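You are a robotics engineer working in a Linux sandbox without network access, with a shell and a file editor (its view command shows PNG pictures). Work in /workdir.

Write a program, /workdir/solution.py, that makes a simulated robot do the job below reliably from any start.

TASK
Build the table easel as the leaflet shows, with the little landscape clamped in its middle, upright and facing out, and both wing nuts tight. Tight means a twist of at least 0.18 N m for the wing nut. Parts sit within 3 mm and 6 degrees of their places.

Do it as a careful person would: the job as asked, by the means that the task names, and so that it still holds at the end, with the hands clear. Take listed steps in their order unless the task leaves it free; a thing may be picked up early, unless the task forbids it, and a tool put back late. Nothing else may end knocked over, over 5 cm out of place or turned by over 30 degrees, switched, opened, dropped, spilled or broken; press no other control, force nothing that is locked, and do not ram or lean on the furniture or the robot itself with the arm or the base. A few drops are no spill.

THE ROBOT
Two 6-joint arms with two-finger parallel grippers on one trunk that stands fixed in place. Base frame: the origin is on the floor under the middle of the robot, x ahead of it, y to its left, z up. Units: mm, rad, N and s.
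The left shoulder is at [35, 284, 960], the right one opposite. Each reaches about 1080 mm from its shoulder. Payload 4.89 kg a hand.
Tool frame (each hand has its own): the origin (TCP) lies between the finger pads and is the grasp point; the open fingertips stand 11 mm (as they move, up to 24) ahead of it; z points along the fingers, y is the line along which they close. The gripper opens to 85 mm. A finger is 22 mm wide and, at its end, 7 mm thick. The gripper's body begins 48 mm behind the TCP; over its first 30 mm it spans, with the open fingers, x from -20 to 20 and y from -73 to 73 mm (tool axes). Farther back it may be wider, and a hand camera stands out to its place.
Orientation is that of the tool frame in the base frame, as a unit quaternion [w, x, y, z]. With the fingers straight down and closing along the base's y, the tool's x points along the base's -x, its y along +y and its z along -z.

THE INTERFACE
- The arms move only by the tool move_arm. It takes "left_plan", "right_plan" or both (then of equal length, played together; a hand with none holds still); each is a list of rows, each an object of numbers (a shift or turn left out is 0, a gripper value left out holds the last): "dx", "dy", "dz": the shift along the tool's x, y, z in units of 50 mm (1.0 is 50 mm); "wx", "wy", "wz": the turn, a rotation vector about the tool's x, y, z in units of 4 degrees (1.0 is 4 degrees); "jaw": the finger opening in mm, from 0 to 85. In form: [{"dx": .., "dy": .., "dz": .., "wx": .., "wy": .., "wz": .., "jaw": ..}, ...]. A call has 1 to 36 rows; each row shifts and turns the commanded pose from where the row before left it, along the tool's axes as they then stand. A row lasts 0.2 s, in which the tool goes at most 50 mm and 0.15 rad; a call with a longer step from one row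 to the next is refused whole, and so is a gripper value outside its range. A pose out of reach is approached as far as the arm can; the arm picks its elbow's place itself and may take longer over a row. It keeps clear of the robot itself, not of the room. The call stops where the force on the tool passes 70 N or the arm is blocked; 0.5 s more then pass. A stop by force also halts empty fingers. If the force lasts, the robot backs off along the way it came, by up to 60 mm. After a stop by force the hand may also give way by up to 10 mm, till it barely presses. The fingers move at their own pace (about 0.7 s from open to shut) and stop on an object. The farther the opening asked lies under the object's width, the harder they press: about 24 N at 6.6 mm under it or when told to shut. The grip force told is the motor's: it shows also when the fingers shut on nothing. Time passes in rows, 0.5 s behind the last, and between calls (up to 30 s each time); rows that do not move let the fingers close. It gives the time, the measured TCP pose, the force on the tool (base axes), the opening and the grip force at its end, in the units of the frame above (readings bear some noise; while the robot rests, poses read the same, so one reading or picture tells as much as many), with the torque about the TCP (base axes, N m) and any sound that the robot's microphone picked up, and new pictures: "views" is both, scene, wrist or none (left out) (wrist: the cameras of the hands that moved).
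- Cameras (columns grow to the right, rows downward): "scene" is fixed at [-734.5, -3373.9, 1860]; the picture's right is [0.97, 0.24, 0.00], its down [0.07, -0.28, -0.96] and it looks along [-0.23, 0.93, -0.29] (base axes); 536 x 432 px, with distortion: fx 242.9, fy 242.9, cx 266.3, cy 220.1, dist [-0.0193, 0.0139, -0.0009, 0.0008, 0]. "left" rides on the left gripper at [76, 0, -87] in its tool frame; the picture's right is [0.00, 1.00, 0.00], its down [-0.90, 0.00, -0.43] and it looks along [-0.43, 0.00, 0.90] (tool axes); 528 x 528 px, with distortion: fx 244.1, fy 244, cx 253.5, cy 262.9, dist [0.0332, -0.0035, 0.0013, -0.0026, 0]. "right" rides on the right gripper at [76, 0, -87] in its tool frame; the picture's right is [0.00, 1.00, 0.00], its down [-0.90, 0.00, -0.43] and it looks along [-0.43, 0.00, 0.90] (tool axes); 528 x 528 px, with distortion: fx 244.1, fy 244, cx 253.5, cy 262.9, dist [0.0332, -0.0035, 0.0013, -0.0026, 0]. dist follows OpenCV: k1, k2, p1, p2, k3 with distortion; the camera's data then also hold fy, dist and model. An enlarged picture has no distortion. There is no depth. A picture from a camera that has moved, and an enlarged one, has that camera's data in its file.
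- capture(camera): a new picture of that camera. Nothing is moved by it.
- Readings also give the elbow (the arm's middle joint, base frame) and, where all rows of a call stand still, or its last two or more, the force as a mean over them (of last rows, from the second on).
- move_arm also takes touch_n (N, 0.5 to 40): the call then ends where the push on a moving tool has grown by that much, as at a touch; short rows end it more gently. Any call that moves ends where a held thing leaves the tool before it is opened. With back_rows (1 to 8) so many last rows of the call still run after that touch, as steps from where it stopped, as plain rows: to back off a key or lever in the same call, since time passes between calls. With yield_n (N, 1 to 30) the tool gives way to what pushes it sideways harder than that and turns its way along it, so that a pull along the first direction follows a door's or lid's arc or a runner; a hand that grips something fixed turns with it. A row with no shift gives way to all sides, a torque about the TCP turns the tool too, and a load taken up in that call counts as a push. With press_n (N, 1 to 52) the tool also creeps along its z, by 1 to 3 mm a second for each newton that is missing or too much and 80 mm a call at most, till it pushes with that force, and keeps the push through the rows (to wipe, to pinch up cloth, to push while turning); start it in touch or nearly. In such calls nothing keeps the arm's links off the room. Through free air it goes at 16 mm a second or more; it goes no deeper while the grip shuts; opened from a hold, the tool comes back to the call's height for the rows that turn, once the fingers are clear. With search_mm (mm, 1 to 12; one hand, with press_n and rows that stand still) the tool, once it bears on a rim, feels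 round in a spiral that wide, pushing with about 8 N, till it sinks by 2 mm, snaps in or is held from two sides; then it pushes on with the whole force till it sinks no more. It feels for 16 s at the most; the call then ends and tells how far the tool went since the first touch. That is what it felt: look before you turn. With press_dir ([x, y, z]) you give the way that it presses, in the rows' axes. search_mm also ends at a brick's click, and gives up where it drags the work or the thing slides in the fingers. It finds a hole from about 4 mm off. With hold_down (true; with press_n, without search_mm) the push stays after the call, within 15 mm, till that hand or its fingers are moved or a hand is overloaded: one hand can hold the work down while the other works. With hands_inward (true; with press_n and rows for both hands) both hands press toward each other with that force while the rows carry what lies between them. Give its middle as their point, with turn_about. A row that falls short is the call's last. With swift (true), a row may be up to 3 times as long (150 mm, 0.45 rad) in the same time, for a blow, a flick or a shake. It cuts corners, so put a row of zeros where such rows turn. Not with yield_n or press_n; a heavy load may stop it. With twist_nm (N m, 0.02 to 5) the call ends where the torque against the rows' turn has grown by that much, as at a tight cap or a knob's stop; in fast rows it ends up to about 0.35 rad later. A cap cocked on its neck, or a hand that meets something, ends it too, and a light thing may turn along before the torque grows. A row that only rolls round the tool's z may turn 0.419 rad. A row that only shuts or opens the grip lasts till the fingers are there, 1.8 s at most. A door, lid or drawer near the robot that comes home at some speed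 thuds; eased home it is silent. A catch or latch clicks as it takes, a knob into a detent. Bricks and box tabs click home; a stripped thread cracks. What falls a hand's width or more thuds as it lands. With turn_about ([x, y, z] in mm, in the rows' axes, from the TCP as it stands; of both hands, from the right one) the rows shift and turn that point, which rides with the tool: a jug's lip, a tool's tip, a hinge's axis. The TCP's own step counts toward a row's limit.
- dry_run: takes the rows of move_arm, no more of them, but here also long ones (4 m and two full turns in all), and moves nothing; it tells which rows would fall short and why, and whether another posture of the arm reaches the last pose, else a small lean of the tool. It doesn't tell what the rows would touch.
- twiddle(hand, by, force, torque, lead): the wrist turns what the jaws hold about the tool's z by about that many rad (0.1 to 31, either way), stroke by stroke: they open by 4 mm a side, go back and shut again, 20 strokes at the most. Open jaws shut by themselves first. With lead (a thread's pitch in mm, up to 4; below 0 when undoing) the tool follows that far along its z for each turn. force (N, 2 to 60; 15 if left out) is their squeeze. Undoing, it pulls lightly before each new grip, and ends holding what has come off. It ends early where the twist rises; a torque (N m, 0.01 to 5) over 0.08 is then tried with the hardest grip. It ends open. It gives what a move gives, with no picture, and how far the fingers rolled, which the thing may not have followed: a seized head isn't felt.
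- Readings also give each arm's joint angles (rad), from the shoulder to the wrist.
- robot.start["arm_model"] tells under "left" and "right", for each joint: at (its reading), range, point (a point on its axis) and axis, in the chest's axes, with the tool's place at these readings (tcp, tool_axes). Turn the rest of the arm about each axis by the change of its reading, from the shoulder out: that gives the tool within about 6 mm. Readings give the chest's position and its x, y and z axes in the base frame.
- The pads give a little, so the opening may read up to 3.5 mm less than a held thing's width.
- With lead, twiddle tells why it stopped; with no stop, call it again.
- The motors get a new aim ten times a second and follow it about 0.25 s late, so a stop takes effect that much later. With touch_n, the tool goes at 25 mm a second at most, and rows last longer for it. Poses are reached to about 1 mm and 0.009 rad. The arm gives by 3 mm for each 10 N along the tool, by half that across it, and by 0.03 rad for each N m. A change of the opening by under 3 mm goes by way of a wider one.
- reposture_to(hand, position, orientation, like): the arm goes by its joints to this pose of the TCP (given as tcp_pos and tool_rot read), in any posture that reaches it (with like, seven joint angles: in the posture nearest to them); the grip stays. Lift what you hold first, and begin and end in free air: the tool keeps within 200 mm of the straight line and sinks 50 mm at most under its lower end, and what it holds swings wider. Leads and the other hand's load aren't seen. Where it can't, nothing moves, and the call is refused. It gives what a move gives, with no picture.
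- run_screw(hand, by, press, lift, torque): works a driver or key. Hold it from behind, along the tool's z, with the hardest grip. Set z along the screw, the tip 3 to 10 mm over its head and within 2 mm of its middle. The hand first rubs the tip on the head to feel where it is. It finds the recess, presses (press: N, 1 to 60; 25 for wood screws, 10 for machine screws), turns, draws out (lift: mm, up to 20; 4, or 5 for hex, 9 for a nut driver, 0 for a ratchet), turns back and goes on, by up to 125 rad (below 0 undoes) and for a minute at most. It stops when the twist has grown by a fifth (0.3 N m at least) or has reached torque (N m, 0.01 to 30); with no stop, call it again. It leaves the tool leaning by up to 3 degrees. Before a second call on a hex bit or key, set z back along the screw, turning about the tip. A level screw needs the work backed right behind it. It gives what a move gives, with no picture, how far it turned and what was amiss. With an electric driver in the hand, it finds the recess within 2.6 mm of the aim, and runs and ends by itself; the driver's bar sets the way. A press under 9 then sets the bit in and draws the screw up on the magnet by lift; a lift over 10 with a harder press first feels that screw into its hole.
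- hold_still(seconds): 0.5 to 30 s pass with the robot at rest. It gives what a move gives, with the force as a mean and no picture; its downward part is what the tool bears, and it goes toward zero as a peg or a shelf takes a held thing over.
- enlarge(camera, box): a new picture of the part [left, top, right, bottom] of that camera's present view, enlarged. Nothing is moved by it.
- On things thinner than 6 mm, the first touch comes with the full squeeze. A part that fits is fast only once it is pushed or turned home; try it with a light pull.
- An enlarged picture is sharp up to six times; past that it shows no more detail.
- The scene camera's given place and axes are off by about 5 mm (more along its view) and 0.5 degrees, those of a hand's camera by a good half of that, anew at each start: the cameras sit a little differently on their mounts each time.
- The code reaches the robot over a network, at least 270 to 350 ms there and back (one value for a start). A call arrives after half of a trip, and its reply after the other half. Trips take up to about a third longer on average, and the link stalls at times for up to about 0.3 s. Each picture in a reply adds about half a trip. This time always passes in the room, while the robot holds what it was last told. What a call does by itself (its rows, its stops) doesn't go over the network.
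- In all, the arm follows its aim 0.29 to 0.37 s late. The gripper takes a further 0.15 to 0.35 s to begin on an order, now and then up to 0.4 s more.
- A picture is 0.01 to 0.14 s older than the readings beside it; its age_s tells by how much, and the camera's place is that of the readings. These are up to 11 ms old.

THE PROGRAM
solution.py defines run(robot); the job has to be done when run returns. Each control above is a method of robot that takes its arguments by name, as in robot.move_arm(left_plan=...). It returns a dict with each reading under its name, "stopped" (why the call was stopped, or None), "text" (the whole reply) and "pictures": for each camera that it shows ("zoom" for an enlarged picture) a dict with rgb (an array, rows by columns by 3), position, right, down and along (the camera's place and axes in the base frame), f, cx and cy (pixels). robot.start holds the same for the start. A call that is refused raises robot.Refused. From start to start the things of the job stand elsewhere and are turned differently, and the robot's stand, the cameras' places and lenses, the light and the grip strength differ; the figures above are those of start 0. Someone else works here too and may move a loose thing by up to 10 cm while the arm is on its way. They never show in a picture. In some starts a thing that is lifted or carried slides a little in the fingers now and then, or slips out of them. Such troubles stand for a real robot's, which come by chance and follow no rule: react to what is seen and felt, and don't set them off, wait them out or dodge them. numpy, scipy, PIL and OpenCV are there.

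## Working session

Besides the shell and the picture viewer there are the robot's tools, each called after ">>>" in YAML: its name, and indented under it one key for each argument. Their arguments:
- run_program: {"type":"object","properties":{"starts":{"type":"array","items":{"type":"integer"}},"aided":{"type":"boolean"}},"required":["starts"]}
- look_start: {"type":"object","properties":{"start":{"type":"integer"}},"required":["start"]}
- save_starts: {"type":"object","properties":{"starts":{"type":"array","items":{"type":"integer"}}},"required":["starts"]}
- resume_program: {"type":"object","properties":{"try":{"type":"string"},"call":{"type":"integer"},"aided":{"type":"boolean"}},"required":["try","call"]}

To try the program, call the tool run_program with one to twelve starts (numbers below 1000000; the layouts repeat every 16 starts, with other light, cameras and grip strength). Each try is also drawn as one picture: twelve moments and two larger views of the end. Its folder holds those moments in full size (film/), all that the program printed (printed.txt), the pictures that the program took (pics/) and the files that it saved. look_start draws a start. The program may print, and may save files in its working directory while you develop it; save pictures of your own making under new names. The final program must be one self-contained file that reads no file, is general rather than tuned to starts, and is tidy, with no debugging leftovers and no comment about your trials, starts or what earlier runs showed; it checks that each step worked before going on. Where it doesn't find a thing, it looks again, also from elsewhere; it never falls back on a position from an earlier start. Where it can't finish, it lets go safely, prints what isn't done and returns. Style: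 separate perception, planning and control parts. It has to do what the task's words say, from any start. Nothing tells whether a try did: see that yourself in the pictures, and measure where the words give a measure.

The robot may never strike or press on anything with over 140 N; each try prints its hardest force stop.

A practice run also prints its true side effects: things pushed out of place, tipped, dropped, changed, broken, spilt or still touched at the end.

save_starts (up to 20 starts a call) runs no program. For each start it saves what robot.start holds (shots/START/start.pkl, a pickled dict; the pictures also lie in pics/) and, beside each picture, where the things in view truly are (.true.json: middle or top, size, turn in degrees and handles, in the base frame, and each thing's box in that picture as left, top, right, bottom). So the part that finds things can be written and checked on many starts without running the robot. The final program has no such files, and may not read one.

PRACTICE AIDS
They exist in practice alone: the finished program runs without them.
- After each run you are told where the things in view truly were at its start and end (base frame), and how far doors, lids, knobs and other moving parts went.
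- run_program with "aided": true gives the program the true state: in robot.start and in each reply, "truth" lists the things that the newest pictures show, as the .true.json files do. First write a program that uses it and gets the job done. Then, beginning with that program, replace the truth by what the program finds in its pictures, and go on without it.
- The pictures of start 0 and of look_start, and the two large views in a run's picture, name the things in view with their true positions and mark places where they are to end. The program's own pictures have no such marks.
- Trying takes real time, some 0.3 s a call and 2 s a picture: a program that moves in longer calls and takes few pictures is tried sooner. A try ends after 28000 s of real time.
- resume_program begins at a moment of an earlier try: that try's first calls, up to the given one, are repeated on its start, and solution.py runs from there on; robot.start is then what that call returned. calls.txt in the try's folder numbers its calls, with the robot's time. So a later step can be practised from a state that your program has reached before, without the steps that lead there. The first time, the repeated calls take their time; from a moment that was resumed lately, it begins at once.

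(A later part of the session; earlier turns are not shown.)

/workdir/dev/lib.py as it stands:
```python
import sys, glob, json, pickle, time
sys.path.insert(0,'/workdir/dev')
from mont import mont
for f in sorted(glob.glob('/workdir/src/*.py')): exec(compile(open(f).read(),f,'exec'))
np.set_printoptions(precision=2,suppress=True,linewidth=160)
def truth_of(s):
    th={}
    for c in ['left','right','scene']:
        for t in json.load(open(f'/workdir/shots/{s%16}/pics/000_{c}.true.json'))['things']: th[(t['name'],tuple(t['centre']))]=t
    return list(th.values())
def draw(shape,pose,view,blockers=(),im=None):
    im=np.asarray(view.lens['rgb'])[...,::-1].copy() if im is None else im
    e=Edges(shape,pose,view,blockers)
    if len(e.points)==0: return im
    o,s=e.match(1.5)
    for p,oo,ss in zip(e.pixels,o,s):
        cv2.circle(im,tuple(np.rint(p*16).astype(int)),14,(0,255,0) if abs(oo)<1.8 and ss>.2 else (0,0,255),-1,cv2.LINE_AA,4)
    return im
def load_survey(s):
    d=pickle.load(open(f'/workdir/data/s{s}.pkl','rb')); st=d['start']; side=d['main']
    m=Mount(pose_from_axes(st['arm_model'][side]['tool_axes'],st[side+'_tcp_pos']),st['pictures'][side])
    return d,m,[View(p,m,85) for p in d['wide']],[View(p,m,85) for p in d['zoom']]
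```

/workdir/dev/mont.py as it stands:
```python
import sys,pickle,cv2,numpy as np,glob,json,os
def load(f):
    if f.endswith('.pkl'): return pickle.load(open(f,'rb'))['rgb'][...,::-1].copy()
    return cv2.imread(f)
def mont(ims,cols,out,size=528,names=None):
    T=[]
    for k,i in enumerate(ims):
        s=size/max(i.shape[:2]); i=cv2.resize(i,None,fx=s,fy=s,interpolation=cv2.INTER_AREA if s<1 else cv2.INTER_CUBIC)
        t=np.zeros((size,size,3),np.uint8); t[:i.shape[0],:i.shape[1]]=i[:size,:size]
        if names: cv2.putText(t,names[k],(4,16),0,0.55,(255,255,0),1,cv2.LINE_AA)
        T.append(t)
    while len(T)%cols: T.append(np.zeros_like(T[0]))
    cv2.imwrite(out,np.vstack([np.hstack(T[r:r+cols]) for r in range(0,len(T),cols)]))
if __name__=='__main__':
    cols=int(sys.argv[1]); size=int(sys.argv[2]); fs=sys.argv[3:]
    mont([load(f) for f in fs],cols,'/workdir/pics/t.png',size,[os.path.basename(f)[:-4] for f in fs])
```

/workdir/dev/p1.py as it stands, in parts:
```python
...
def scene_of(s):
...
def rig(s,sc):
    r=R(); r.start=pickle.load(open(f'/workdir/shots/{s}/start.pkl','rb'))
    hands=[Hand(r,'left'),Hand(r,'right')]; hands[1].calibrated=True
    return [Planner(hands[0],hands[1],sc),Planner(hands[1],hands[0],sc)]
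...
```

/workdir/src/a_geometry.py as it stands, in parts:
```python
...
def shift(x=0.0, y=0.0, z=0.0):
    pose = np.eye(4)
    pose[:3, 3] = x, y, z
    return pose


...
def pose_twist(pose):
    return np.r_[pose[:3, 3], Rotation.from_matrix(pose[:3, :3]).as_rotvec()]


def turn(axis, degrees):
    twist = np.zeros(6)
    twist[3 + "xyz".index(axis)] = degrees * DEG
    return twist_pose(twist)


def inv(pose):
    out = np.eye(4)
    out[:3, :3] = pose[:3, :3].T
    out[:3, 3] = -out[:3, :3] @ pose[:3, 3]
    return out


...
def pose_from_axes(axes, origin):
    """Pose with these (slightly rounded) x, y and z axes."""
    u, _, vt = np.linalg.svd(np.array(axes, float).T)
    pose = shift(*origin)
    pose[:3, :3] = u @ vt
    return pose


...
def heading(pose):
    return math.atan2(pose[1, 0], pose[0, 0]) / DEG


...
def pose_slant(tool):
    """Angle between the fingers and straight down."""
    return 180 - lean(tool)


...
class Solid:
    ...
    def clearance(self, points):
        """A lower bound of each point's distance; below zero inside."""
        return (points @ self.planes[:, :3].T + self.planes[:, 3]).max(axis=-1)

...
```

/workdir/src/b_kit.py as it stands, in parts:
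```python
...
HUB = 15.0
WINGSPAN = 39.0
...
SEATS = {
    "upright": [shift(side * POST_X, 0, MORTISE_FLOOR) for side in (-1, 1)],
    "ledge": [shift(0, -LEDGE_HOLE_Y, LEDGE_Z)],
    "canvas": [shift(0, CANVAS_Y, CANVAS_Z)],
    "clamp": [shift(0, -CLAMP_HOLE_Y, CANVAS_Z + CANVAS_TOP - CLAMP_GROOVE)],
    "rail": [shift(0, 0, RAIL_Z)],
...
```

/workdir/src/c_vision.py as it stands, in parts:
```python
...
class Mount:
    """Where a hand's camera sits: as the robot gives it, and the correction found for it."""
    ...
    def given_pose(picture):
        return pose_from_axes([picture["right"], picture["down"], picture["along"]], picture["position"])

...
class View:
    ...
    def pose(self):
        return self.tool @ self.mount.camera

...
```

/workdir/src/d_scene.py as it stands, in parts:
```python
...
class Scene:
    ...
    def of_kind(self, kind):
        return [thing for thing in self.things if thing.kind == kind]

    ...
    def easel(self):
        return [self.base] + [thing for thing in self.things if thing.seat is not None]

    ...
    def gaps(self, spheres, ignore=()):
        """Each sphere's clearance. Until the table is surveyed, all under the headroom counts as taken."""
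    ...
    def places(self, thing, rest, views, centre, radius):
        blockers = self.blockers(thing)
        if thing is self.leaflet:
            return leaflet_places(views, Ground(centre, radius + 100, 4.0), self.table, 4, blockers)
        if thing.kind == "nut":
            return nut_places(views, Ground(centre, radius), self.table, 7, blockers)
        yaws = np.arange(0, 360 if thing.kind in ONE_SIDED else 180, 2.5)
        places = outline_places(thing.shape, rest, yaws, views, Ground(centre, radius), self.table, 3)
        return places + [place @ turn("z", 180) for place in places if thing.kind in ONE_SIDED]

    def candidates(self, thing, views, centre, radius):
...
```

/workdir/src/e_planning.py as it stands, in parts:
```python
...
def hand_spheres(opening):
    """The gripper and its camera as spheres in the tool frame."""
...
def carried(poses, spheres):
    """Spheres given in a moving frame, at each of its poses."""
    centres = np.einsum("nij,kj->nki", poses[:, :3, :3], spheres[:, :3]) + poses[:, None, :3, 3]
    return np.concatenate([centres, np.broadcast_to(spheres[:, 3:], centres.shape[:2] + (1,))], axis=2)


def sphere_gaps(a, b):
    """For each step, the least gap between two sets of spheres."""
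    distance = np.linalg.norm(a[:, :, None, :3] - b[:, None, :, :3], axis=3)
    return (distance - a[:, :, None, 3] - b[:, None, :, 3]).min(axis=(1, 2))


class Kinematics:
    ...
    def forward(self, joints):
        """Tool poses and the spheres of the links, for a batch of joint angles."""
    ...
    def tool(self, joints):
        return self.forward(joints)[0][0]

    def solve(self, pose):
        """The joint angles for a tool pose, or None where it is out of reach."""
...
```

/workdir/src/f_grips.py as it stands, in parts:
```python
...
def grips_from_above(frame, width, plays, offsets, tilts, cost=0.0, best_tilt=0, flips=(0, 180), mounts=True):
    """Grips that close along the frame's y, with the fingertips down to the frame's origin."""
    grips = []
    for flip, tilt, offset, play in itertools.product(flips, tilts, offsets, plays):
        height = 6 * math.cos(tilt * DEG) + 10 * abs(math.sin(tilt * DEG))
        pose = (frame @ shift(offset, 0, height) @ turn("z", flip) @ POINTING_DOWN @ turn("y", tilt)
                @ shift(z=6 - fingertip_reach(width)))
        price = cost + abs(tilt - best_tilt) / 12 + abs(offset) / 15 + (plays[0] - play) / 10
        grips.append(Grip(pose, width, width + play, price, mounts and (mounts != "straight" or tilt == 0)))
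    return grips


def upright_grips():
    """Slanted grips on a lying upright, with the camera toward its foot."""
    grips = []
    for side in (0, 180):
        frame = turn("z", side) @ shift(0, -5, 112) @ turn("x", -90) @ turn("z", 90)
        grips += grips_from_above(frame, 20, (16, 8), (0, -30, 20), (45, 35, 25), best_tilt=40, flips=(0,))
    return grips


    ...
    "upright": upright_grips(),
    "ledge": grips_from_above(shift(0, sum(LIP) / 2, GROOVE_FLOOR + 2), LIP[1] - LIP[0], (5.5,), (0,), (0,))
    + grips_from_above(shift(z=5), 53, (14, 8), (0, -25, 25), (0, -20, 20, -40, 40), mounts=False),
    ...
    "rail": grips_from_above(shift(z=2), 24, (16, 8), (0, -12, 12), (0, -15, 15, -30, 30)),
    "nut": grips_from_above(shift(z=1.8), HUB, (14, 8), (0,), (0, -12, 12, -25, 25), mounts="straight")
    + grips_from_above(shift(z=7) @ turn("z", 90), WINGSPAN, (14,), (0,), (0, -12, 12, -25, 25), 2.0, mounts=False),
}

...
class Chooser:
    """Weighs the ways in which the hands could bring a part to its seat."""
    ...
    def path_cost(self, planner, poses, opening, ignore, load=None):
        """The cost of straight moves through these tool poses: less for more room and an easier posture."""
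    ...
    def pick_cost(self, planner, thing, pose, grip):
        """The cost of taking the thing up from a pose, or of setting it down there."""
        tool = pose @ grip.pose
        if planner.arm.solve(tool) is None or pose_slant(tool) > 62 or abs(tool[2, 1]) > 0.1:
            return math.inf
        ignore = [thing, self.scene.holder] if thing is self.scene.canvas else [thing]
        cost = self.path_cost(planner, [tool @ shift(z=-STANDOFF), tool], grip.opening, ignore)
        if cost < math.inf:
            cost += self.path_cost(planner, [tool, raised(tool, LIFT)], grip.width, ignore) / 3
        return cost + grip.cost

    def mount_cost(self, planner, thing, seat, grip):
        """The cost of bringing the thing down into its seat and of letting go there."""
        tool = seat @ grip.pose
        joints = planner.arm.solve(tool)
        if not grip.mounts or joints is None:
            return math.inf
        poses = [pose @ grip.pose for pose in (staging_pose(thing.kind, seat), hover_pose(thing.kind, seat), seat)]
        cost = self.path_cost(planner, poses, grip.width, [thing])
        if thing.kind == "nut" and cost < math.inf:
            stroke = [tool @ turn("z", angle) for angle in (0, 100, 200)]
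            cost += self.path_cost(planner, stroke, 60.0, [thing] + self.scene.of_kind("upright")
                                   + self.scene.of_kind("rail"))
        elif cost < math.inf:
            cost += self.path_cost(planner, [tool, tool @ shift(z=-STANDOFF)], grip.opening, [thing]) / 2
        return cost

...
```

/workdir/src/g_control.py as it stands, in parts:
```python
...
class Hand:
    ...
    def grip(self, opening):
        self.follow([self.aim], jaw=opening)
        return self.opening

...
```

```bash
cd /workdir; export OMP_NUM_THREADS=1; cat > dev/p2.py <<'E'
import sys; A=sys.argv[1:]; sys.argv=sys.argv[:1]
exec(open('/workdir/dev/p1.py').read())
def parts(P,joints,opening,ignore):
    poses, trunk, forearm, wrist = P.arm.forward(joints)
    hand = carried(poses, hand_spheres(opening)); moving = np.hstack([hand, wrist, forearm])
    return dict(scene=P.scene.gaps(moving,ignore).min(),stand=(P.STAND.clearance(moving[..., :3]) - moving[..., 3]).min(),mast=sphere_gaps(np.hstack([moving, trunk[:, 3:]]), P.MAST[None]).min(),self=sphere_gaps(hand, np.hstack([trunk, forearm[:, :-1]])).min(),wr=sphere_gaps(wrist, trunk).min())
for s in map(int,A):
  sc=scene_of(s); pl=rig(s,sc); ch=Chooser(sc,pl)
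  base=sc.base.pose
  print('start',s,'base',base[:3,3],heading(base),'leaflet',sc.leaflet.pose[:3,3], [ (u.pose[:3,3].round(),u.pose[:3,2].round(1)) for u in sc.of_kind('upright')])
  u=sc.of_kind('upright')[0]
  for seat in SEATS['upright']:
    for P in pl:
      for t in (0,15,25,35,45,55):
        for yaw in (0,180):
          g=grips_from_above(shift(0, -5, 112) @ turn("x", -90) @ turn("z", 90), 20, (16,), (0,), (t,), flips=(0,))[0]
          goal=base@seat@turn('z',yaw); tool=goal@g.pose; j=P.arm.solve(tool)
          if j is not None: print(goal[:2,3].round(),P.hand.side,t,tool[:3,2].round(1),j.round(2),{k:round(v) for k,v in parts(P,j[None],36,[u,'table']).items()},round(ch.mount_cost(P,u,goal,g),1))
print(pl[1].arm.limits)
E
python3 dev/p2.py 11 2
```

```text
start 11 base [ 448.75 -446.36  720.37] -88.18522626060057 leaflet [ 764.96 -543.92  720.37] [(array([ 268., -299.,  727.]), array([1., 0., 0.])), (array([ 326., -234.,  727.]), array([1., 0., 0.]))]
[ 447. -391.] left 15 [ 1.   0.  -0.3] [1.25 1.38 0.74 2.94 2.75 0.71] {'scene': 17, 'stand': -25, 'mast': -28, 'self': 50, 'wr': 283} inf
[ 447. -391.] left 25 [ 0.9  0.  -0.4] [1.23 1.24 0.87 2.69 2.61 0.93] {'scene': 42, 'stand': 40, 'mast': -19, 'self': 70, 'wr': 278} inf
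[ 447. -391.] left 35 [ 0.8  0.  -0.6] [1.21 1.16 0.91 2.5  2.46 1.03] {'scene': 66, 'stand': 94, 'mast': -9, 'self': 86, 'wr': 274} inf
[ 447. -391.] left 45 [ 0.7  0.  -0.7] [1.17 1.1  0.9  2.34 2.29 1.08] {'scene': 66, 'stand': 117, 'mast': 1, 'self': 96, 'wr': 272} inf
[ 447. -391.] left 55 [ 0.6  0.  -0.8] [1.14 1.08 0.85 2.2  2.13 1.09] {'scene': 67, 'stand': 124, 'mast': 15, 'self': 104, 'wr': 270} 1.4
[ 447. -391.] right 45 [-0.7 -0.  -0.7] [-0.17  0.46  1.8   1.48  1.72  3.  ] {'scene': 66, 'stand': 283, 'mast': 190, 'self': 116, 'wr': 257} 4.2
[ 447. -391.] right 55 [-0.6 -0.  -0.8] [-0.19  0.35  1.92  1.67  1.7   2.96] {'scene': 67, 'stand': 282, 'mast': 191, 'self': 119, 'wr': 243} 3.6
[ 450. -501.] right 25 [-0.9 -0.  -0.4] [-0.33  0.7   1.56  1.15  1.9   2.98] {'scene': -1, 'stand': 287, 'mast': 204, 'self': 101, 'wr': 268} inf
[ 450. -501.] right 35 [-0.8 -0.  -0.6] [-0.34  0.58  1.67  1.33  1.87  2.92] {'scene': 10, 'stand': 287, 'mast': 205, 'self': 106, 'wr': 267} 3.5
[ 450. -501.] right 45 [-0.7 -0.  -0.7] [-0.36  0.47  1.79  1.51  1.84  2.86] {'scene': 11, 'stand': 283, 'mast': 207, 'self': 111, 'wr': 258} 2.4
[ 450. -501.] right 55 [-0.6 -0.  -0.8] [-0.38  0.36  1.91  1.7   1.8   2.79] {'scene': 12, 'stand': 266, 'mast': 209, 'self': 115, 'wr': 245} 0.9
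start 2 base [ 497.1  -466.72  720.06] -88.70168599896351 leaflet [ 731.44 -429.35  720.06] [(array([ 240., -328.,  727.]), array([1., 0., 0.])), (array([ 276., -240.,  727.]), array([1. , 0.1, 0. ]))]
[ 496. -412.] left 15 [ 1.   0.  -0.3] [1.2  1.52 0.45 2.88 2.71 0.62] {'scene': 17, 'stand': 9, 'mast': -10, 'self': 57, 'wr': 281} inf
[ 496. -412.] left 25 [ 0.9  0.  -0.4] [1.18 1.35 0.66 2.66 2.58 0.84] {'scene': 42, 'stand': 32, 'mast': -6, 'self': 74, 'wr': 277} inf
[ 496. -412.] left 35 [ 0.8  0.  -0.6] [1.16 1.26 0.71 2.46 2.43 0.95] {'scene': 66, 'stand': 87, 'mast': 3, 'self': 88, 'wr': 274} inf
[ 496. -412.] left 45 [ 0.7  0.  -0.7] [1.13 1.21 0.69 2.28 2.27 1.01] {'scene': 66, 'stand': 134, 'mast': 12, 'self': 97, 'wr': 271} 1.6
[ 496. -412.] left 55 [ 0.6  0.  -0.8] [1.09 1.19 0.62 2.11 2.11 1.03] {'scene': 67, 'stand': 172, 'mast': 24, 'self': 105, 'wr': 269} 0.0
[ 496. -412.] right 45 [-0.7 -0.  -0.7] [-0.2   0.55  1.65  1.43  1.72  2.99] {'scene': 4, 'stand': 306, 'mast': 192, 'self': 114, 'wr': 266} inf
[ 496. -412.] right 55 [-0.6 -0.  -0.8] [-0.21  0.44  1.78  1.62  1.7   2.95] {'scene': 35, 'stand': 299, 'mast': 193, 'self': 118, 'wr': 258} 3.4
[ 496. -412.] right 55 [ 0.6  0.  -0.8] [-0.48  0.16  2.74  3.45  1.29 -0.43] {'scene': 67, 'stand': 145, 'mast': 220, 'self': 116, 'wr': 33} 3.3
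[ 498. -522.] right 25 [-0.9 -0.  -0.4] [-0.34  0.8   1.37  1.06  1.9   2.98] {'scene': -51, 'stand': 305, 'mast': 204, 'self': 99, 'wr': 269} inf
[ 498. -522.] right 35 [-0.8 -0.  -0.6] [-0.35  0.68  1.49  1.25  1.87  2.92] {'scene': -43, 'stand': 308, 'mast': 205, 'self': 105, 'wr': 267} inf
[ 498. -522.] right 45 [-0.7 -0.  -0.7] [-0.37  0.57  1.62  1.45  1.84  2.86] {'scene': -12, 'stand': 304, 'mast': 207, 'self': 110, 'wr': 266} inf
[ 498. -522.] right 45 [ 0.7  0.  -0.7] [-0.92  0.32  2.79  3.64  0.96 -0.78] {'scene': 40, 'stand': 118, 'mast': 277, 'self': 122, 'wr': 21} inf
[ 498. -522.] right 55 [-0.6 -0.  -0.8] [-0.39  0.46  1.75  1.64  1.8   2.8 ] {'scene': 14, 'stand': 292, 'mast': 209, 'self': 115, 'wr': 260} 1.3
[ 498. -522.] right 55 [ 0.6  0.  -0.8] [-0.82  0.14  2.69  3.26  1.13 -0.74] {'scene': 37, 'stand': 157, 'mast': 262, 'self': 127, 'wr': 49} 2.3
[[-2.93  2.93]
 [-1.62  1.91]
 [ 0.22  2.82]
 [-1.11  4.72]
 [ 0.35  2.79]
 [-3.01  3.01]]
```

```bash
cd /workdir; export OMP_NUM_THREADS=1; cat > dev/t1.py <<'E'
exec(open('/workdir/dev/lib.py').read())
for s in range(0,14,2):
    d=pickle.load(open(f'/workdir/data/s{s}.pkl','rb')); st=d['start']; side=d['main']
    nom=shift(76,0,-87)@pose_from_axes([[0,1,0],[-0.9,0,-0.43],[-0.43,0,0.9]],[0,0,0])
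    m=Mount(pose_from_axes(st['arm_model'][side]['tool_axes'],st[side+'_tcp_pos']),st['pictures'][side])
    G=[inv(t)@Mount.given_pose(p) for t,p in zip(d['tools'],d['wide'])]
    E=np.array([pose_twist(g@inv(nom))*[1,1,1,57,57,57] for g in G])
    print(s,side,'start',pose_twist(m.given@inv(nom))*[1,1,1,57,57,57],'mean',E.mean(0),'sd',E.std(0))
    if s==0:
        for t,p in zip(d['tools'],d['wide']): print('   ',t[:3,3], (Mount.given_pose(p)@inv(nom))[:3,3]-t[:3,3],pose_twist(Mount.given_pose(p)@inv(nom)@inv(t))[3:]*57)
print(st['arm_model']['right']['range']); print(st['arm_model']['right']['tcp'], st['right_tcp_pos'], st['chest position']); print(st.keys())
E
python3 dev/t1.py; cat runs/008_start3/calls.txt | head -8; ls runs/008_start3
```

```text
0 right start [ 0.45 -0.05  0.52  0.09  0.17  0.01] mean [0.42 0.06 0.31 0.02 0.08 0.04] sd [0.37 0.4  0.38 0.09 0.12 0.06]
    [ 620.7 -302.8 1075.3] [-0.52  0.3  -0.15] [-0.02  0.06 -0.03]
    [ 405.3  -86.5 1076.2] [-0.26  0.06 -0.03] [-0.09  0.09 -0.03]
    [ 619.5  127.3 1072.8] [-0.61 -0.5  -0.21] [-0.09  0.12  0.  ]
    [ 841.1 -113.8 1078. ] [-0.66 -0.33 -0.38] [-0.19  0.08 -0.03]
    [ 689.    34.6 1136.2] [-1.16  0.12 -1.17] [-0.06  0.19 -0.05]
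    [ 782.1 -114.3 1076.7] [-0.31 -0.1  -0.38] [-0.19 -0.   -0.15]
    [ 690.2   33.8 1056.9] [-0.32  0.34  0.14] [-0.02  0.11  0.02]
    [ 407.1  204.  1061.8] [-0.57  0.28 -0.3 ] [-0.09  0.12 -0.05]
    [ 529.2 -247.7 1062.7] [-0.18 -0.17 -0.94] [-0.25  0.14 -0.07]
2 right start [ 0.67  0.35  0.26  0.03  0.04 -0.01] mean [ 0.38  0.06  0.42  0.02  0.07 -0.02] sd [0.32 0.4  0.22 0.07 0.06 0.05]
4 right start [ 0.44 -0.3   0.23  0.12  0.02  0.02] mean [ 0.57 -0.08  0.36  0.07  0.07 -0.03] sd [0.32 0.37 0.19 0.09 0.09 0.06]
6 right start [ 0.26 -0.27  0.34  0.07  0.11 -0.02] mean [ 0.35  0.14  0.38  0.    0.07 -0.05] sd [0.32 0.32 0.15 0.1  0.06 0.05]
8 right start [ 0.34  0.17  0.33  0.03  0.03 -0.01] mean [ 0.21  0.04  0.29 -0.04  0.07 -0.  ] sd [0.32 0.25 0.17 0.09 0.12 0.06]
10 left start [ 0.89  1.02 -0.41 -0.02  0.01  0.01] mean [ 0.45  0.06 -0.8   0.03  0.05  0.  ] sd [0.77 0.62 0.15 0.07 0.07 0.05]
12 right start [ 0.48  0.44  0.47  0.01  0.05 -0.05] mean [ 0.38  0.22  0.34  0.01  0.05 -0.09] sd [0.37 0.32 0.24 0.04 0.07 0.15]
[[-2.96706, 2.96706], [-1.65806, 1.95477], [0.0, 0.0], [0.03491, 2.86234], [-1.15192, 4.76475], [-2.96706, 2.96706], [-3.05433, 3.05433]]
[568.9, -254.7, 12.3] [569.0, -254.7, 972.3] [-0.1, -0.0, 959.9]
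dict_keys(['stopped', 'text', 't', 'left_tcp_pos', 'left_tool_rot', 'left_ft_force', 'left_ft_torque', 'left_finger_gap', 'left_grasp_force', 'left_joint angles', 'left_elbow', 'right_tcp_pos', 'right_tool_rot', 'right_ft_force', 'right_ft_torque', 'right_finger_gap', 'right_grasp_force', 'right_joint angles', 'right_elbow', 'chest position', 'chest axes', 'truth', 'pictures', 'arm_model'])
1 3.4 s move_arm
2 7.8 s move_arm
3 8.2 s capture
4 13.0 s move_arm
5 13.4 s capture
6 17.9 s move_arm
7 18.3 s capture
8 24.8 s move_arm
calls.txt
film
film.png
pics
printed.txt
solution.py
survey.pkl
```

```bash
cd /workdir; cat dev/d1.py dev/d2.py dev/d3.py dev/d4.py dev/mont.py; cat runs/008_start3/printed.txt | head -30
```

```text
exec(open('/workdir/dev/lib.py').read())
F4=freedom_in(np.eye(4),[5,5,5],[0,0,2])
out={}
for s in range(14):
    d,m,w,z=load_survey(s); t0=time.time()
    b=[t for t in truth_of(s) if t['name']=='easel base'][0]
    base=shift(*b['centre'][:2],720)@turn('z',b['yaw'])
    p=calibrate(m,SHAPES['base'],base,z,F4)
    t=pose_twist(m.correction)
    print(s,'corr',t[:3],t[3:]/DEG,'base err',p[:3,3]-base[:3,3],round(heading(inv(base)@p),2),[round(agreement(SHAPES['base'],p,[v]),2) for v in z],round(time.time()-t0,1))
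    out[s]=(m.correction,p)
pickle.dump(out,open('/workdir/data/cal.pkl','wb'))
exec(open('/workdir/dev/lib.py').read())
cal=pickle.load(open('/workdir/data/cal.pkl','rb'))
NAMES={'base':'easel base','upright':'easel upright','ledge':'dark easel ledge','canvas':'little landscape','clamp':'pale easel clamp','rail':'head rail','nut':'wing nut','leaflet':'leaflet'}
REST={k:np.eye(4) for k in NAMES}; REST['upright']=shift(0,122.5,7)@turn('x',90); REST['canvas']=shift(z=6)
ims=[]
for s in map(int,sys.argv[1:]):
    d,m,w,z=load_survey(s); m.correction=cal[s][0]; base=cal[s][1]
    g=Ground(base[:3,3],520); tr=truth_of(s)
    print(s,'table',[table_height([w[i],w[j]],base[:3,3]) for i,j in ((0,1),(1,2),(2,3))],end=' ')
    for k in ('upright','canvas','nut','leaflet'):
        t0=time.time()
        if k=='nut': c=nut_places(w,g,720,4,[(SHAPES['canvas'],can@REST['canvas'])])
        elif k=='leaflet': c=leaflet_places(w,Ground(base[:3,3],520,4),720,3)
        else: c=outline_places(SHAPES[k],REST[k],w,g,720,3)
        if k=='canvas': can=c[0]
        T=np.array([t['centre'][:2] for t in tr if t['name']==NAMES[k]]+[[1e4,0]])
        print(k,np.array([np.linalg.norm(T-p[:2,3],axis=1).min() for p in c]).round(0),round(time.time()-t0,1),end=' ')
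    print()
    G=Ground(base[:3,3],520,6.); H=vivid_hull(w,G,720)
    rgb=np.dstack([g.fused(w,728,[np.float32(v.lens['rgb'][...,c]) for v in w]) for c in (2,1,0)]).astype(np.uint8).copy()
    for p in H: cv2.circle(rgb,tuple(np.int32((p[:2]-g.xy[0,0])/g.cell)),1,(int((p[2]-720)*1.7),)*3,-1)
    ims.append(rgb[::-1])
mont(ims,4,'/workdir/pics/t.png',416)
exec(open('/workdir/dev/lib.py').read())
cal=pickle.load(open('/workdir/data/cal.pkl','rb'))
ims=[]
for s in (0,4,7,9,11,12):
    d,m,w,z=load_survey(s); m.correction=cal[s][0]; base=cal[s][1]
    g=Ground(base[:3,3],480,2.0)
    tot=0;W=0.02;tb=0
    for v in w:
        rgb=np.float32(v.lens['rgb'])+8
        r,gg,b=cv2.split(rgb)
        br=np.clip((1-b/gg-0.4)/0.2,0,1)*np.clip((gg/r-0.62)/0.08,0,1)*np.clip((1.05-gg/r)/0.05,0,1)
        l,wt=g.laid(v,728,rgb); tot=tot+l*wt[...,None]; W=W+wt
        l,wt=g.laid(v,728,br); tb=tb+l*wt
    ims+=[np.uint8(np.clip(tot/W[...,None],0,255))[::-1,:,::-1],cv2.cvtColor(np.uint8(255*np.clip(tb/W,0,1))[::-1],cv2.COLOR_GRAY2BGR)]
mont(ims,4,'/workdir/pics/t.png',480)
exec(open('/workdir/dev/lib.py').read())
cal=pickle.load(open('/workdir/data/cal.pkl','rb'))
NAMES={'base':'easel base','upright':'easel upright','ledge':'dark easel ledge','canvas':'little landscape','clamp':'pale easel clamp','rail':'head rail','nut':'wing nut','leaflet':'leaflet'}
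ims=[]
for s in map(int,sys.argv[1:]):
    d,m,w,z=load_survey(s); m.correction=cal[s][0]; base=cal[s][1]; tr=truth_of(s)
    m.table_colour=table_colour(w,base[:3,3],720); sc=Scene(1000); sc.table=base[2,3]; sc.base.pose=base; t0=time.time(); print(s,end=' ')
    for th in sc.things[1:]:
        if th.kind=='holder': th.pose=sc.canvas.pose@shift(z=-6); continue
        c=sc.candidates(th,w,base[:3,3],520)
        T=[t for t in tr if t['name']==NAMES[th.kind]]
        def err(p):
            th.pose=p
            if not T: return '?'
            mid=apply(p,(th.shape.corners.min(0)+th.shape.corners.max(0))/2)
            t=min(T,key=lambda t:np.linalg.norm(t['centre'][:2]-mid[:2])); dd=np.linalg.norm(t['centre'][:2]-mid[:2])
            return 'X' if dd>15 else '%.0f/%.0f'%(dd,(heading(p)-t['yaw']+90)%360-90)
        print(th.kind[:3],' '.join('%.2f:%s'%(a,err(p)) for a,p in c[:3 if th.kind=='nut' else 2]),end=' | ')
        th.pose=c[0][1] if c else None
    sc.map_clutter(w); print(round(time.time()-t0))
    g=Ground(base[:3,3],560)
    rgb=np.dstack([g.fused(w,728,[np.float32(v.lens['rgb'][...,c]) for v in w]) for c in (2,1,0)]).astype(np.uint8).copy()
    for p in sc.clutter.data: cv2.circle(rgb,tuple(np.int32((p[:2]-g.xy[0,0])/g.cell)),0,(255,255,255),-1)
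    for th in sc.placed():
        for p in apply(th.pose,th.shape.points): cv2.circle(rgb,tuple(np.int32((p[:2]-g.xy[0,0])/g.cell)),0,(255,0,0),-1)
    ims.append(rgb[::-1])
mont(ims,4,'/workdir/pics/t%s.png'%sys.argv[1],448)
import sys,pickle,cv2,numpy as np,glob,json,os
def load(f):
    if f.endswith('.pkl'): return pickle.load(open(f,'rb'))['rgb'][...,::-1].copy()
    return cv2.imread(f)
def mont(ims,cols,out,size=528,names=None):
    T=[]
    for k,i in enumerate(ims):
        s=size/max(i.shape[:2]); i=cv2.resize(i,None,fx=s,fy=s,interpolation=cv2.INTER_AREA if s<1 else cv2.INTER_CUBIC)
        t=np.zeros((size,size,3),np.uint8); t[:i.shape[0],:i.shape[1]]=i[:size,:size]
        if names: cv2.putText(t,names[k],(4,16),0,0.55,(255,255,0),1,cv2.LINE_AA)
        T.append(t)
    while len(T)%cols: T.append(np.zeros_like(T[0]))
    cv2.imwrite(out,np.vstack([np.hstack(T[r:r+cols]) for r in range(0,len(T),cols)]))
if __name__=='__main__':
    cols=int(sys.argv[1]); size=int(sys.argv[2]); fs=sys.argv[3:]
    mont([load(f) for f in fs],cols,'/workdir/pics/t.png',size,[os.path.basename(f)[:-4] for f in fs])
left [ 406.  286. 1145.] err [1.09 0.16] None
right [ 340. -696. 1075.] err [1.54 0.38] None
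   tool by picture [-0.06  0.13 -0.14 -0.09  0.13 -0.05]
right [ 556. -479. 1075.] err [3.29 0.34] None
   tool by picture [-0.34  0.47  0.38  0.11  0.02 -0.06]
right [ 340. -264. 1075.] err [3.3  0.47] None
   tool by picture [-0.32  0.5   0.33 -0.04  0.01  0.04]
left out [180]
right [ 429. -317. 1145.] err [1.49 0.51] None
   tool by picture [ 0.28  0.04  0.13 -0.01  0.04 -0.05]
right [ 544. -506. 1057.] err [1.56 0.26] None
   tool by picture [-0.4   0.76  0.12  0.06 -0.    0.  ]
right [ 630. -667. 1079.] err [0.92 0.25] None
   tool by picture [-0.15  0.6   0.26 -0.04 -0.02  0.07]
right [ 696. -423. 1079.] err [1.28 0.19] None
   tool by picture [-0.26  0.46  0.05 -0.04 -0.07 -0.04]
right [ 255. -677. 1062.] err [0.97 0.05] None
   tool by picture [-0.28  0.4   0.08 -0.06  0.03  0.13]
import pickle
class 
```

```bash
cd /workdir; export OMP_NUM_THREADS=1; python3 - <<'E'
import re
f='src/f_grips.py'; s=open(f).read()
s=s.replace('''        grips += grips_from_above(frame, 20, (16, 8), (0, -30, 20), (45, 35, 25), best_tilt=40, flips=(0,))
    return grips
''','''        grips += grips_from_above(frame, 20, (16, 8), (0, -30, 20), (45, 35, 25, 52), best_tilt=40, flips=(0,))
        grips += grips_from_above(frame, 20, (16, 8), (-70,), (58, 65), -3.0, best_tilt=40, flips=(0,))
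    return grips


def nut_grips():
    """Grips on a nut's hub, roughly along its wings, and on the tips of its wings."""
    grips = grips_from_above(shift(z=7) @ turn("z", 90), WINGSPAN, (14,), (0,), (0, -12, 12, -25, 25), 2.0, mounts=False)
    grips += grips_from_above(shift(z=1.8), HUB, (16, 10), (0,), (0,))
    return grips + grips_from_above(shift(z=1.8), HUB, (16, 10), (0,), (-12, 12, -25, 25), mounts=False)
''')
s=s.replace('''    "nut": grips_from_above(shift(z=1.8), HUB, (14, 8), (0,), (0, -12, 12, -25, 25), mounts="straight")
    + grips_from_above(shift(z=7) @ turn("z", 90), WINGSPAN, (14,), (0,), (0, -12, 12, -25, 25), 2.0, mounts=False),
''','''    "nut": nut_grips(),
''')
s=s.replace('mounts and (mounts != "straight" or tilt == 0)','mounts')
s=s.replace('(5.5,), (0,), (0,))','(5.5,), (0, -5, 5), (0,))')
s=s.replace('pose_slant(tool) > 62','pose_slant(tool) > 67')
s=s.replace('''        cost = self.path_cost(planner, poses, grip.width, [thing])
        if thing.kind == "nut" and cost < math.inf:
            stroke = [tool @ turn("z", angle) for angle in (0, 100, 200)]
            cost += self.path_cost(planner, stroke, 60.0, [thing] + self.scene.of_kind("upright")
                                   + self.scene.of_kind("rail"))
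        elif cost < math.inf:
''','''        if thing.kind == "nut":
            stroke = poses[:1] + [tool @ turn("z", angle) for angle in (0, 100, 200)]
            return self.path_cost(planner, stroke, 60.0, [thing] + self.scene.easel())
        cost = self.path_cost(planner, poses, grip.width, [thing])
        if cost < math.inf:
''')
open(f,'w').write(s)
E
(python3 dev/p1.py 0 2 4 6 8 10 12 > /tmp/a.txt &  python3 dev/p1.py 1 3 5 7 9 11 13 > /tmp/b.txt; wait); sort -n /tmp/a.txt /tmp/b.txt
```

```text
0 0: upr r 1.8 t35 | upr r 1.2 t25 | led r 5.4 t0 | can r 5.1 t15 | cla r 0.6 t0 | rai r 0.0 t0 | nut r 3.0 t12 RELAY| nut r 0.0 t0 | nut r 4.1 t25 RELAY| nut r 0.0 t0 | 24
0 180: upr r 1.8 t35 | upr r 0.4 t45 | led r 5.4 t0 | can r 5.1 t15 | cla r 0.6 t0 | rai r 0.0 t0 | nut r 3.0 t12 RELAY| nut r 0.0 t0 | nut r 4.1 t25 RELAY| nut r 0.0 t0 | 23
1 0: upr r 3.2 t35 | upr l 3.4 t45 | led l 5.4 t0 | can r 0.4 t0 | cla r 0.6 t0 | rai r 0.0 t0 | nut r 0.0 t0 | nut l 0.0 t0 | 16
1 180: upr r 3.2 t35 | upr r 1.2 t25 | led r 5.4 t0 | can r 0.4 t0 | cla r 0.6 t0 | rai r 0.0 t0 | nut r 0.0 t0 | nut l 6.0 t12 RELAY| nut r 0.0 t0 | 24
2 0: upr r 5.3 t52 | upr r 4.6 t52 | led r 9.4 t0 | can r 0.4 t0 | cla r 1.4 t0 | rai r 0.3 t0 | nut r 0.0 t0 | nut r 2.9 t0 | 9
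2 180: upr r 4.6 t52 | upr l 4.0 t52 | led r 9.4 t0 | can r 0.4 t0 | cla r 1.4 t0 | rai r 0.3 t0 | nut r 0.0 t0 | nut r 2.9 t0 | 8
3 0: upr r 2.7 t52 | upr r 1.8 t45 | led r 9.2 t0 | can r 0.4 t0 | cla r 0.6 t0 | rai r 0.2 t0 | nut r 0.0 t0 | nut r 0.0 t0 | 9
3 180: upr r 1.1 t52 | upr r 2.7 t52 | led r 9.2 t0 | can r 0.4 t0 | cla r 0.6 t0 | rai r 0.2 t0 | nut r 0.0 t0 | nut r 0.0 t0 | 9
4 0: upr r 0.4 t45 | upr l 3.4 t45 | led l 5.4 t0 | can r 3.3 t15 | cla r 1.8 t12 | rai r 1.2 t0 | nut r 0.0 t0 | nut r 3.0 t12 RELAY| nut l 0.0 t0 | 13
4 180: upr l 3.4 t45 | upr l 0.4 t45 | led l 5.4 t0 | can r 4.2 t0 | cla r 1.4 t0 | rai r 1.2 t0 | nut r 0.0 t0 RELAY| nut l 0.0 t0 | nut r 3.0 t12 RELAY| nut r 0.0 t0 | 19
5 0: upr r 0.4 t35 | upr l 3.4 t45 | led r 5.4 t0 | can r 3.6 t30 RELAY| can r 0.4 t0 | cla r 0.6 t0 | rai r 0.0 t0 | nut r 2.1 t25 RELAY| nut r 0.0 t0 | nut r 0.0 t0 | 19
5 180: upr r 0.4 t35 | upr r 1.2 t25 | led r 5.4 t0 | can r 3.6 t30 RELAY| can r 0.4 t0 | cla r 0.6 t0 | rai r 0.0 t0 | nut r 2.1 t25 RELAY| nut r 0.0 t0 | nut r 0.0 t0 | 17
6 0: upr r 1.2 t25 | upr r 1.2 t25 | led r 5.4 t0 | can r 3.3 t15 | cla r 0.6 t0 | rai r 0.0 t0 | nut r 0.0 t0 | nut r 1.0 t12 RELAY| nut r 0.0 t0 | 17
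6 180: upr r 1.2 t25 | upr r 0.4 t35 | led r 5.4 t0 | can r 3.3 t15 | cla r 0.6 t0 | rai r 0.0 t0 | nut r 0.0 t0 | nut r 1.0 t12 RELAY| nut r 0.0 t0 | 16
7 0: upr r 5.1 t25 | upr l 3.4 t45 | led r 5.4 t0 | can r 6.0 t15 | cla r 0.6 t0 | rai r 0.0 t0 | nut r 0.0 t0 | nut l 0.0 t0 | 15
7 180: upr r 5.1 t25 | upr r 1.2 t25 | led r 5.4 t0 | can r 6.0 t15 | cla r 0.6 t0 | rai r 0.0 t0 | nut r 0.0 t0 | nut r 0.0 t0 | 13
8 0: upr r 9.5 t35 RELAY| upr r 5.4 t52 | UPR NONE | led r 7.8 t0 | can r 0.4 t0 | cla r 0.6 t0 | rai r 0.0 t0 | nut r 0.0 t0 | nut r 0.0 t0 | 10
8 180: upr r 7.6 t45 | upr r 9.5 t25 RELAY| upr r 7.7 t52 | led r 7.8 t0 | can r 0.4 t0 | cla r 0.6 t0 | rai r 0.0 t0 | nut r 0.0 t0 | nut r 0.0 t0 | 9
9 0: upr r 1.5 t35 | upr r 0.4 t35 | led r 5.4 t0 | can r 2.9 t30 RELAY| can r 0.4 t0 | cla r 1.4 t0 | rai r 0.0 t0 | nut r 0.0 t0 | nut r 0.0 t0 | 13
9 180: upr r 1.5 t35 | upr r 0.4 t35 | led r 5.4 t0 | can r 2.9 t30 RELAY| can r 0.4 t0 | cla r 0.6 t0 | rai r 0.0 t0 | nut r 0.0 t0 | nut r 0.0 t0 | 12
10 0: upr r 1.9 t35 | upr l 3.4 t35 | led r 5.4 t0 | can l 4.3 t15 RELAY| can r 0.4 t0 | cla r 0.6 t0 | rai r 0.0 t0 | nut r 1.5 t12 RELAY| nut r 0.0 t0 | nut r 0.0 t0 | 27
10 180: upr r 1.9 t35 | upr r 3.1 t25 | led r 5.4 t0 | can r 4.4 t15 RELAY| can r 0.4 t0 | cla r 0.6 t0 | rai r 0.0 t0 | nut r 2.1 t0 | nut r 0.0 t0 | 23
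11 0: UPR NONE | upr r 2.4 t52 | led l 12.3 t40 RELAY| led r 5.4 t0 | can r 0.4 t0 | cla r 0.6 t0 | rai r 0.0 t0 | nut r 2.0 t0 | nut r 0.0 t0 | 9
11 180: UPR NONE | upr r 4.6 t45 | led l 12.3 t40 RELAY| led r 5.4 t0 | can r 0.4 t0 | cla r 0.6 t0 | rai r 0.0 t0 | nut r 2.0 t0 | nut r 0.0 t0 | 12
12 0: upr r 4.2 t25 | upr l 3.4 t35 | led r 5.4 t0 | can l 2.9 t30 RELAY| can r 0.4 t0 | cla r 0.6 t0 | rai r 0.0 t0 | nut r 0.0 t0 | nut r 1.4 t12 RELAY| nut r 0.0 t0 | 29
12 180: upr r 4.2 t25 | upr r 3.0 t25 | led r 5.4 t0 | can l 5.9 t30 RELAY| can l 0.4 t0 | cla r 0.6 t0 | rai r 0.0 t0 | nut r 0.0 t0 | nut r 2.8 t0 | 22
13 0: upr r 1.3 t25 | upr r 0.4 t45 | led r 5.4 t0 | can r 2.9 t30 RELAY| can r 0.4 t0 | cla r 0.6 t0 | rai r 1.0 t0 | nut r 0.0 t0 | nut r 1.1 t0 | 19
13 180: upr r 1.8 t35 | upr r 0.4 t45 | led r 5.4 t0 | can r 2.9 t30 RELAY| can r 0.4 t0 | cla r 0.6 t0 | rai r 1.0 t0 | nut r 1.1 t0 | nut r 0.0 t0 | 24
```

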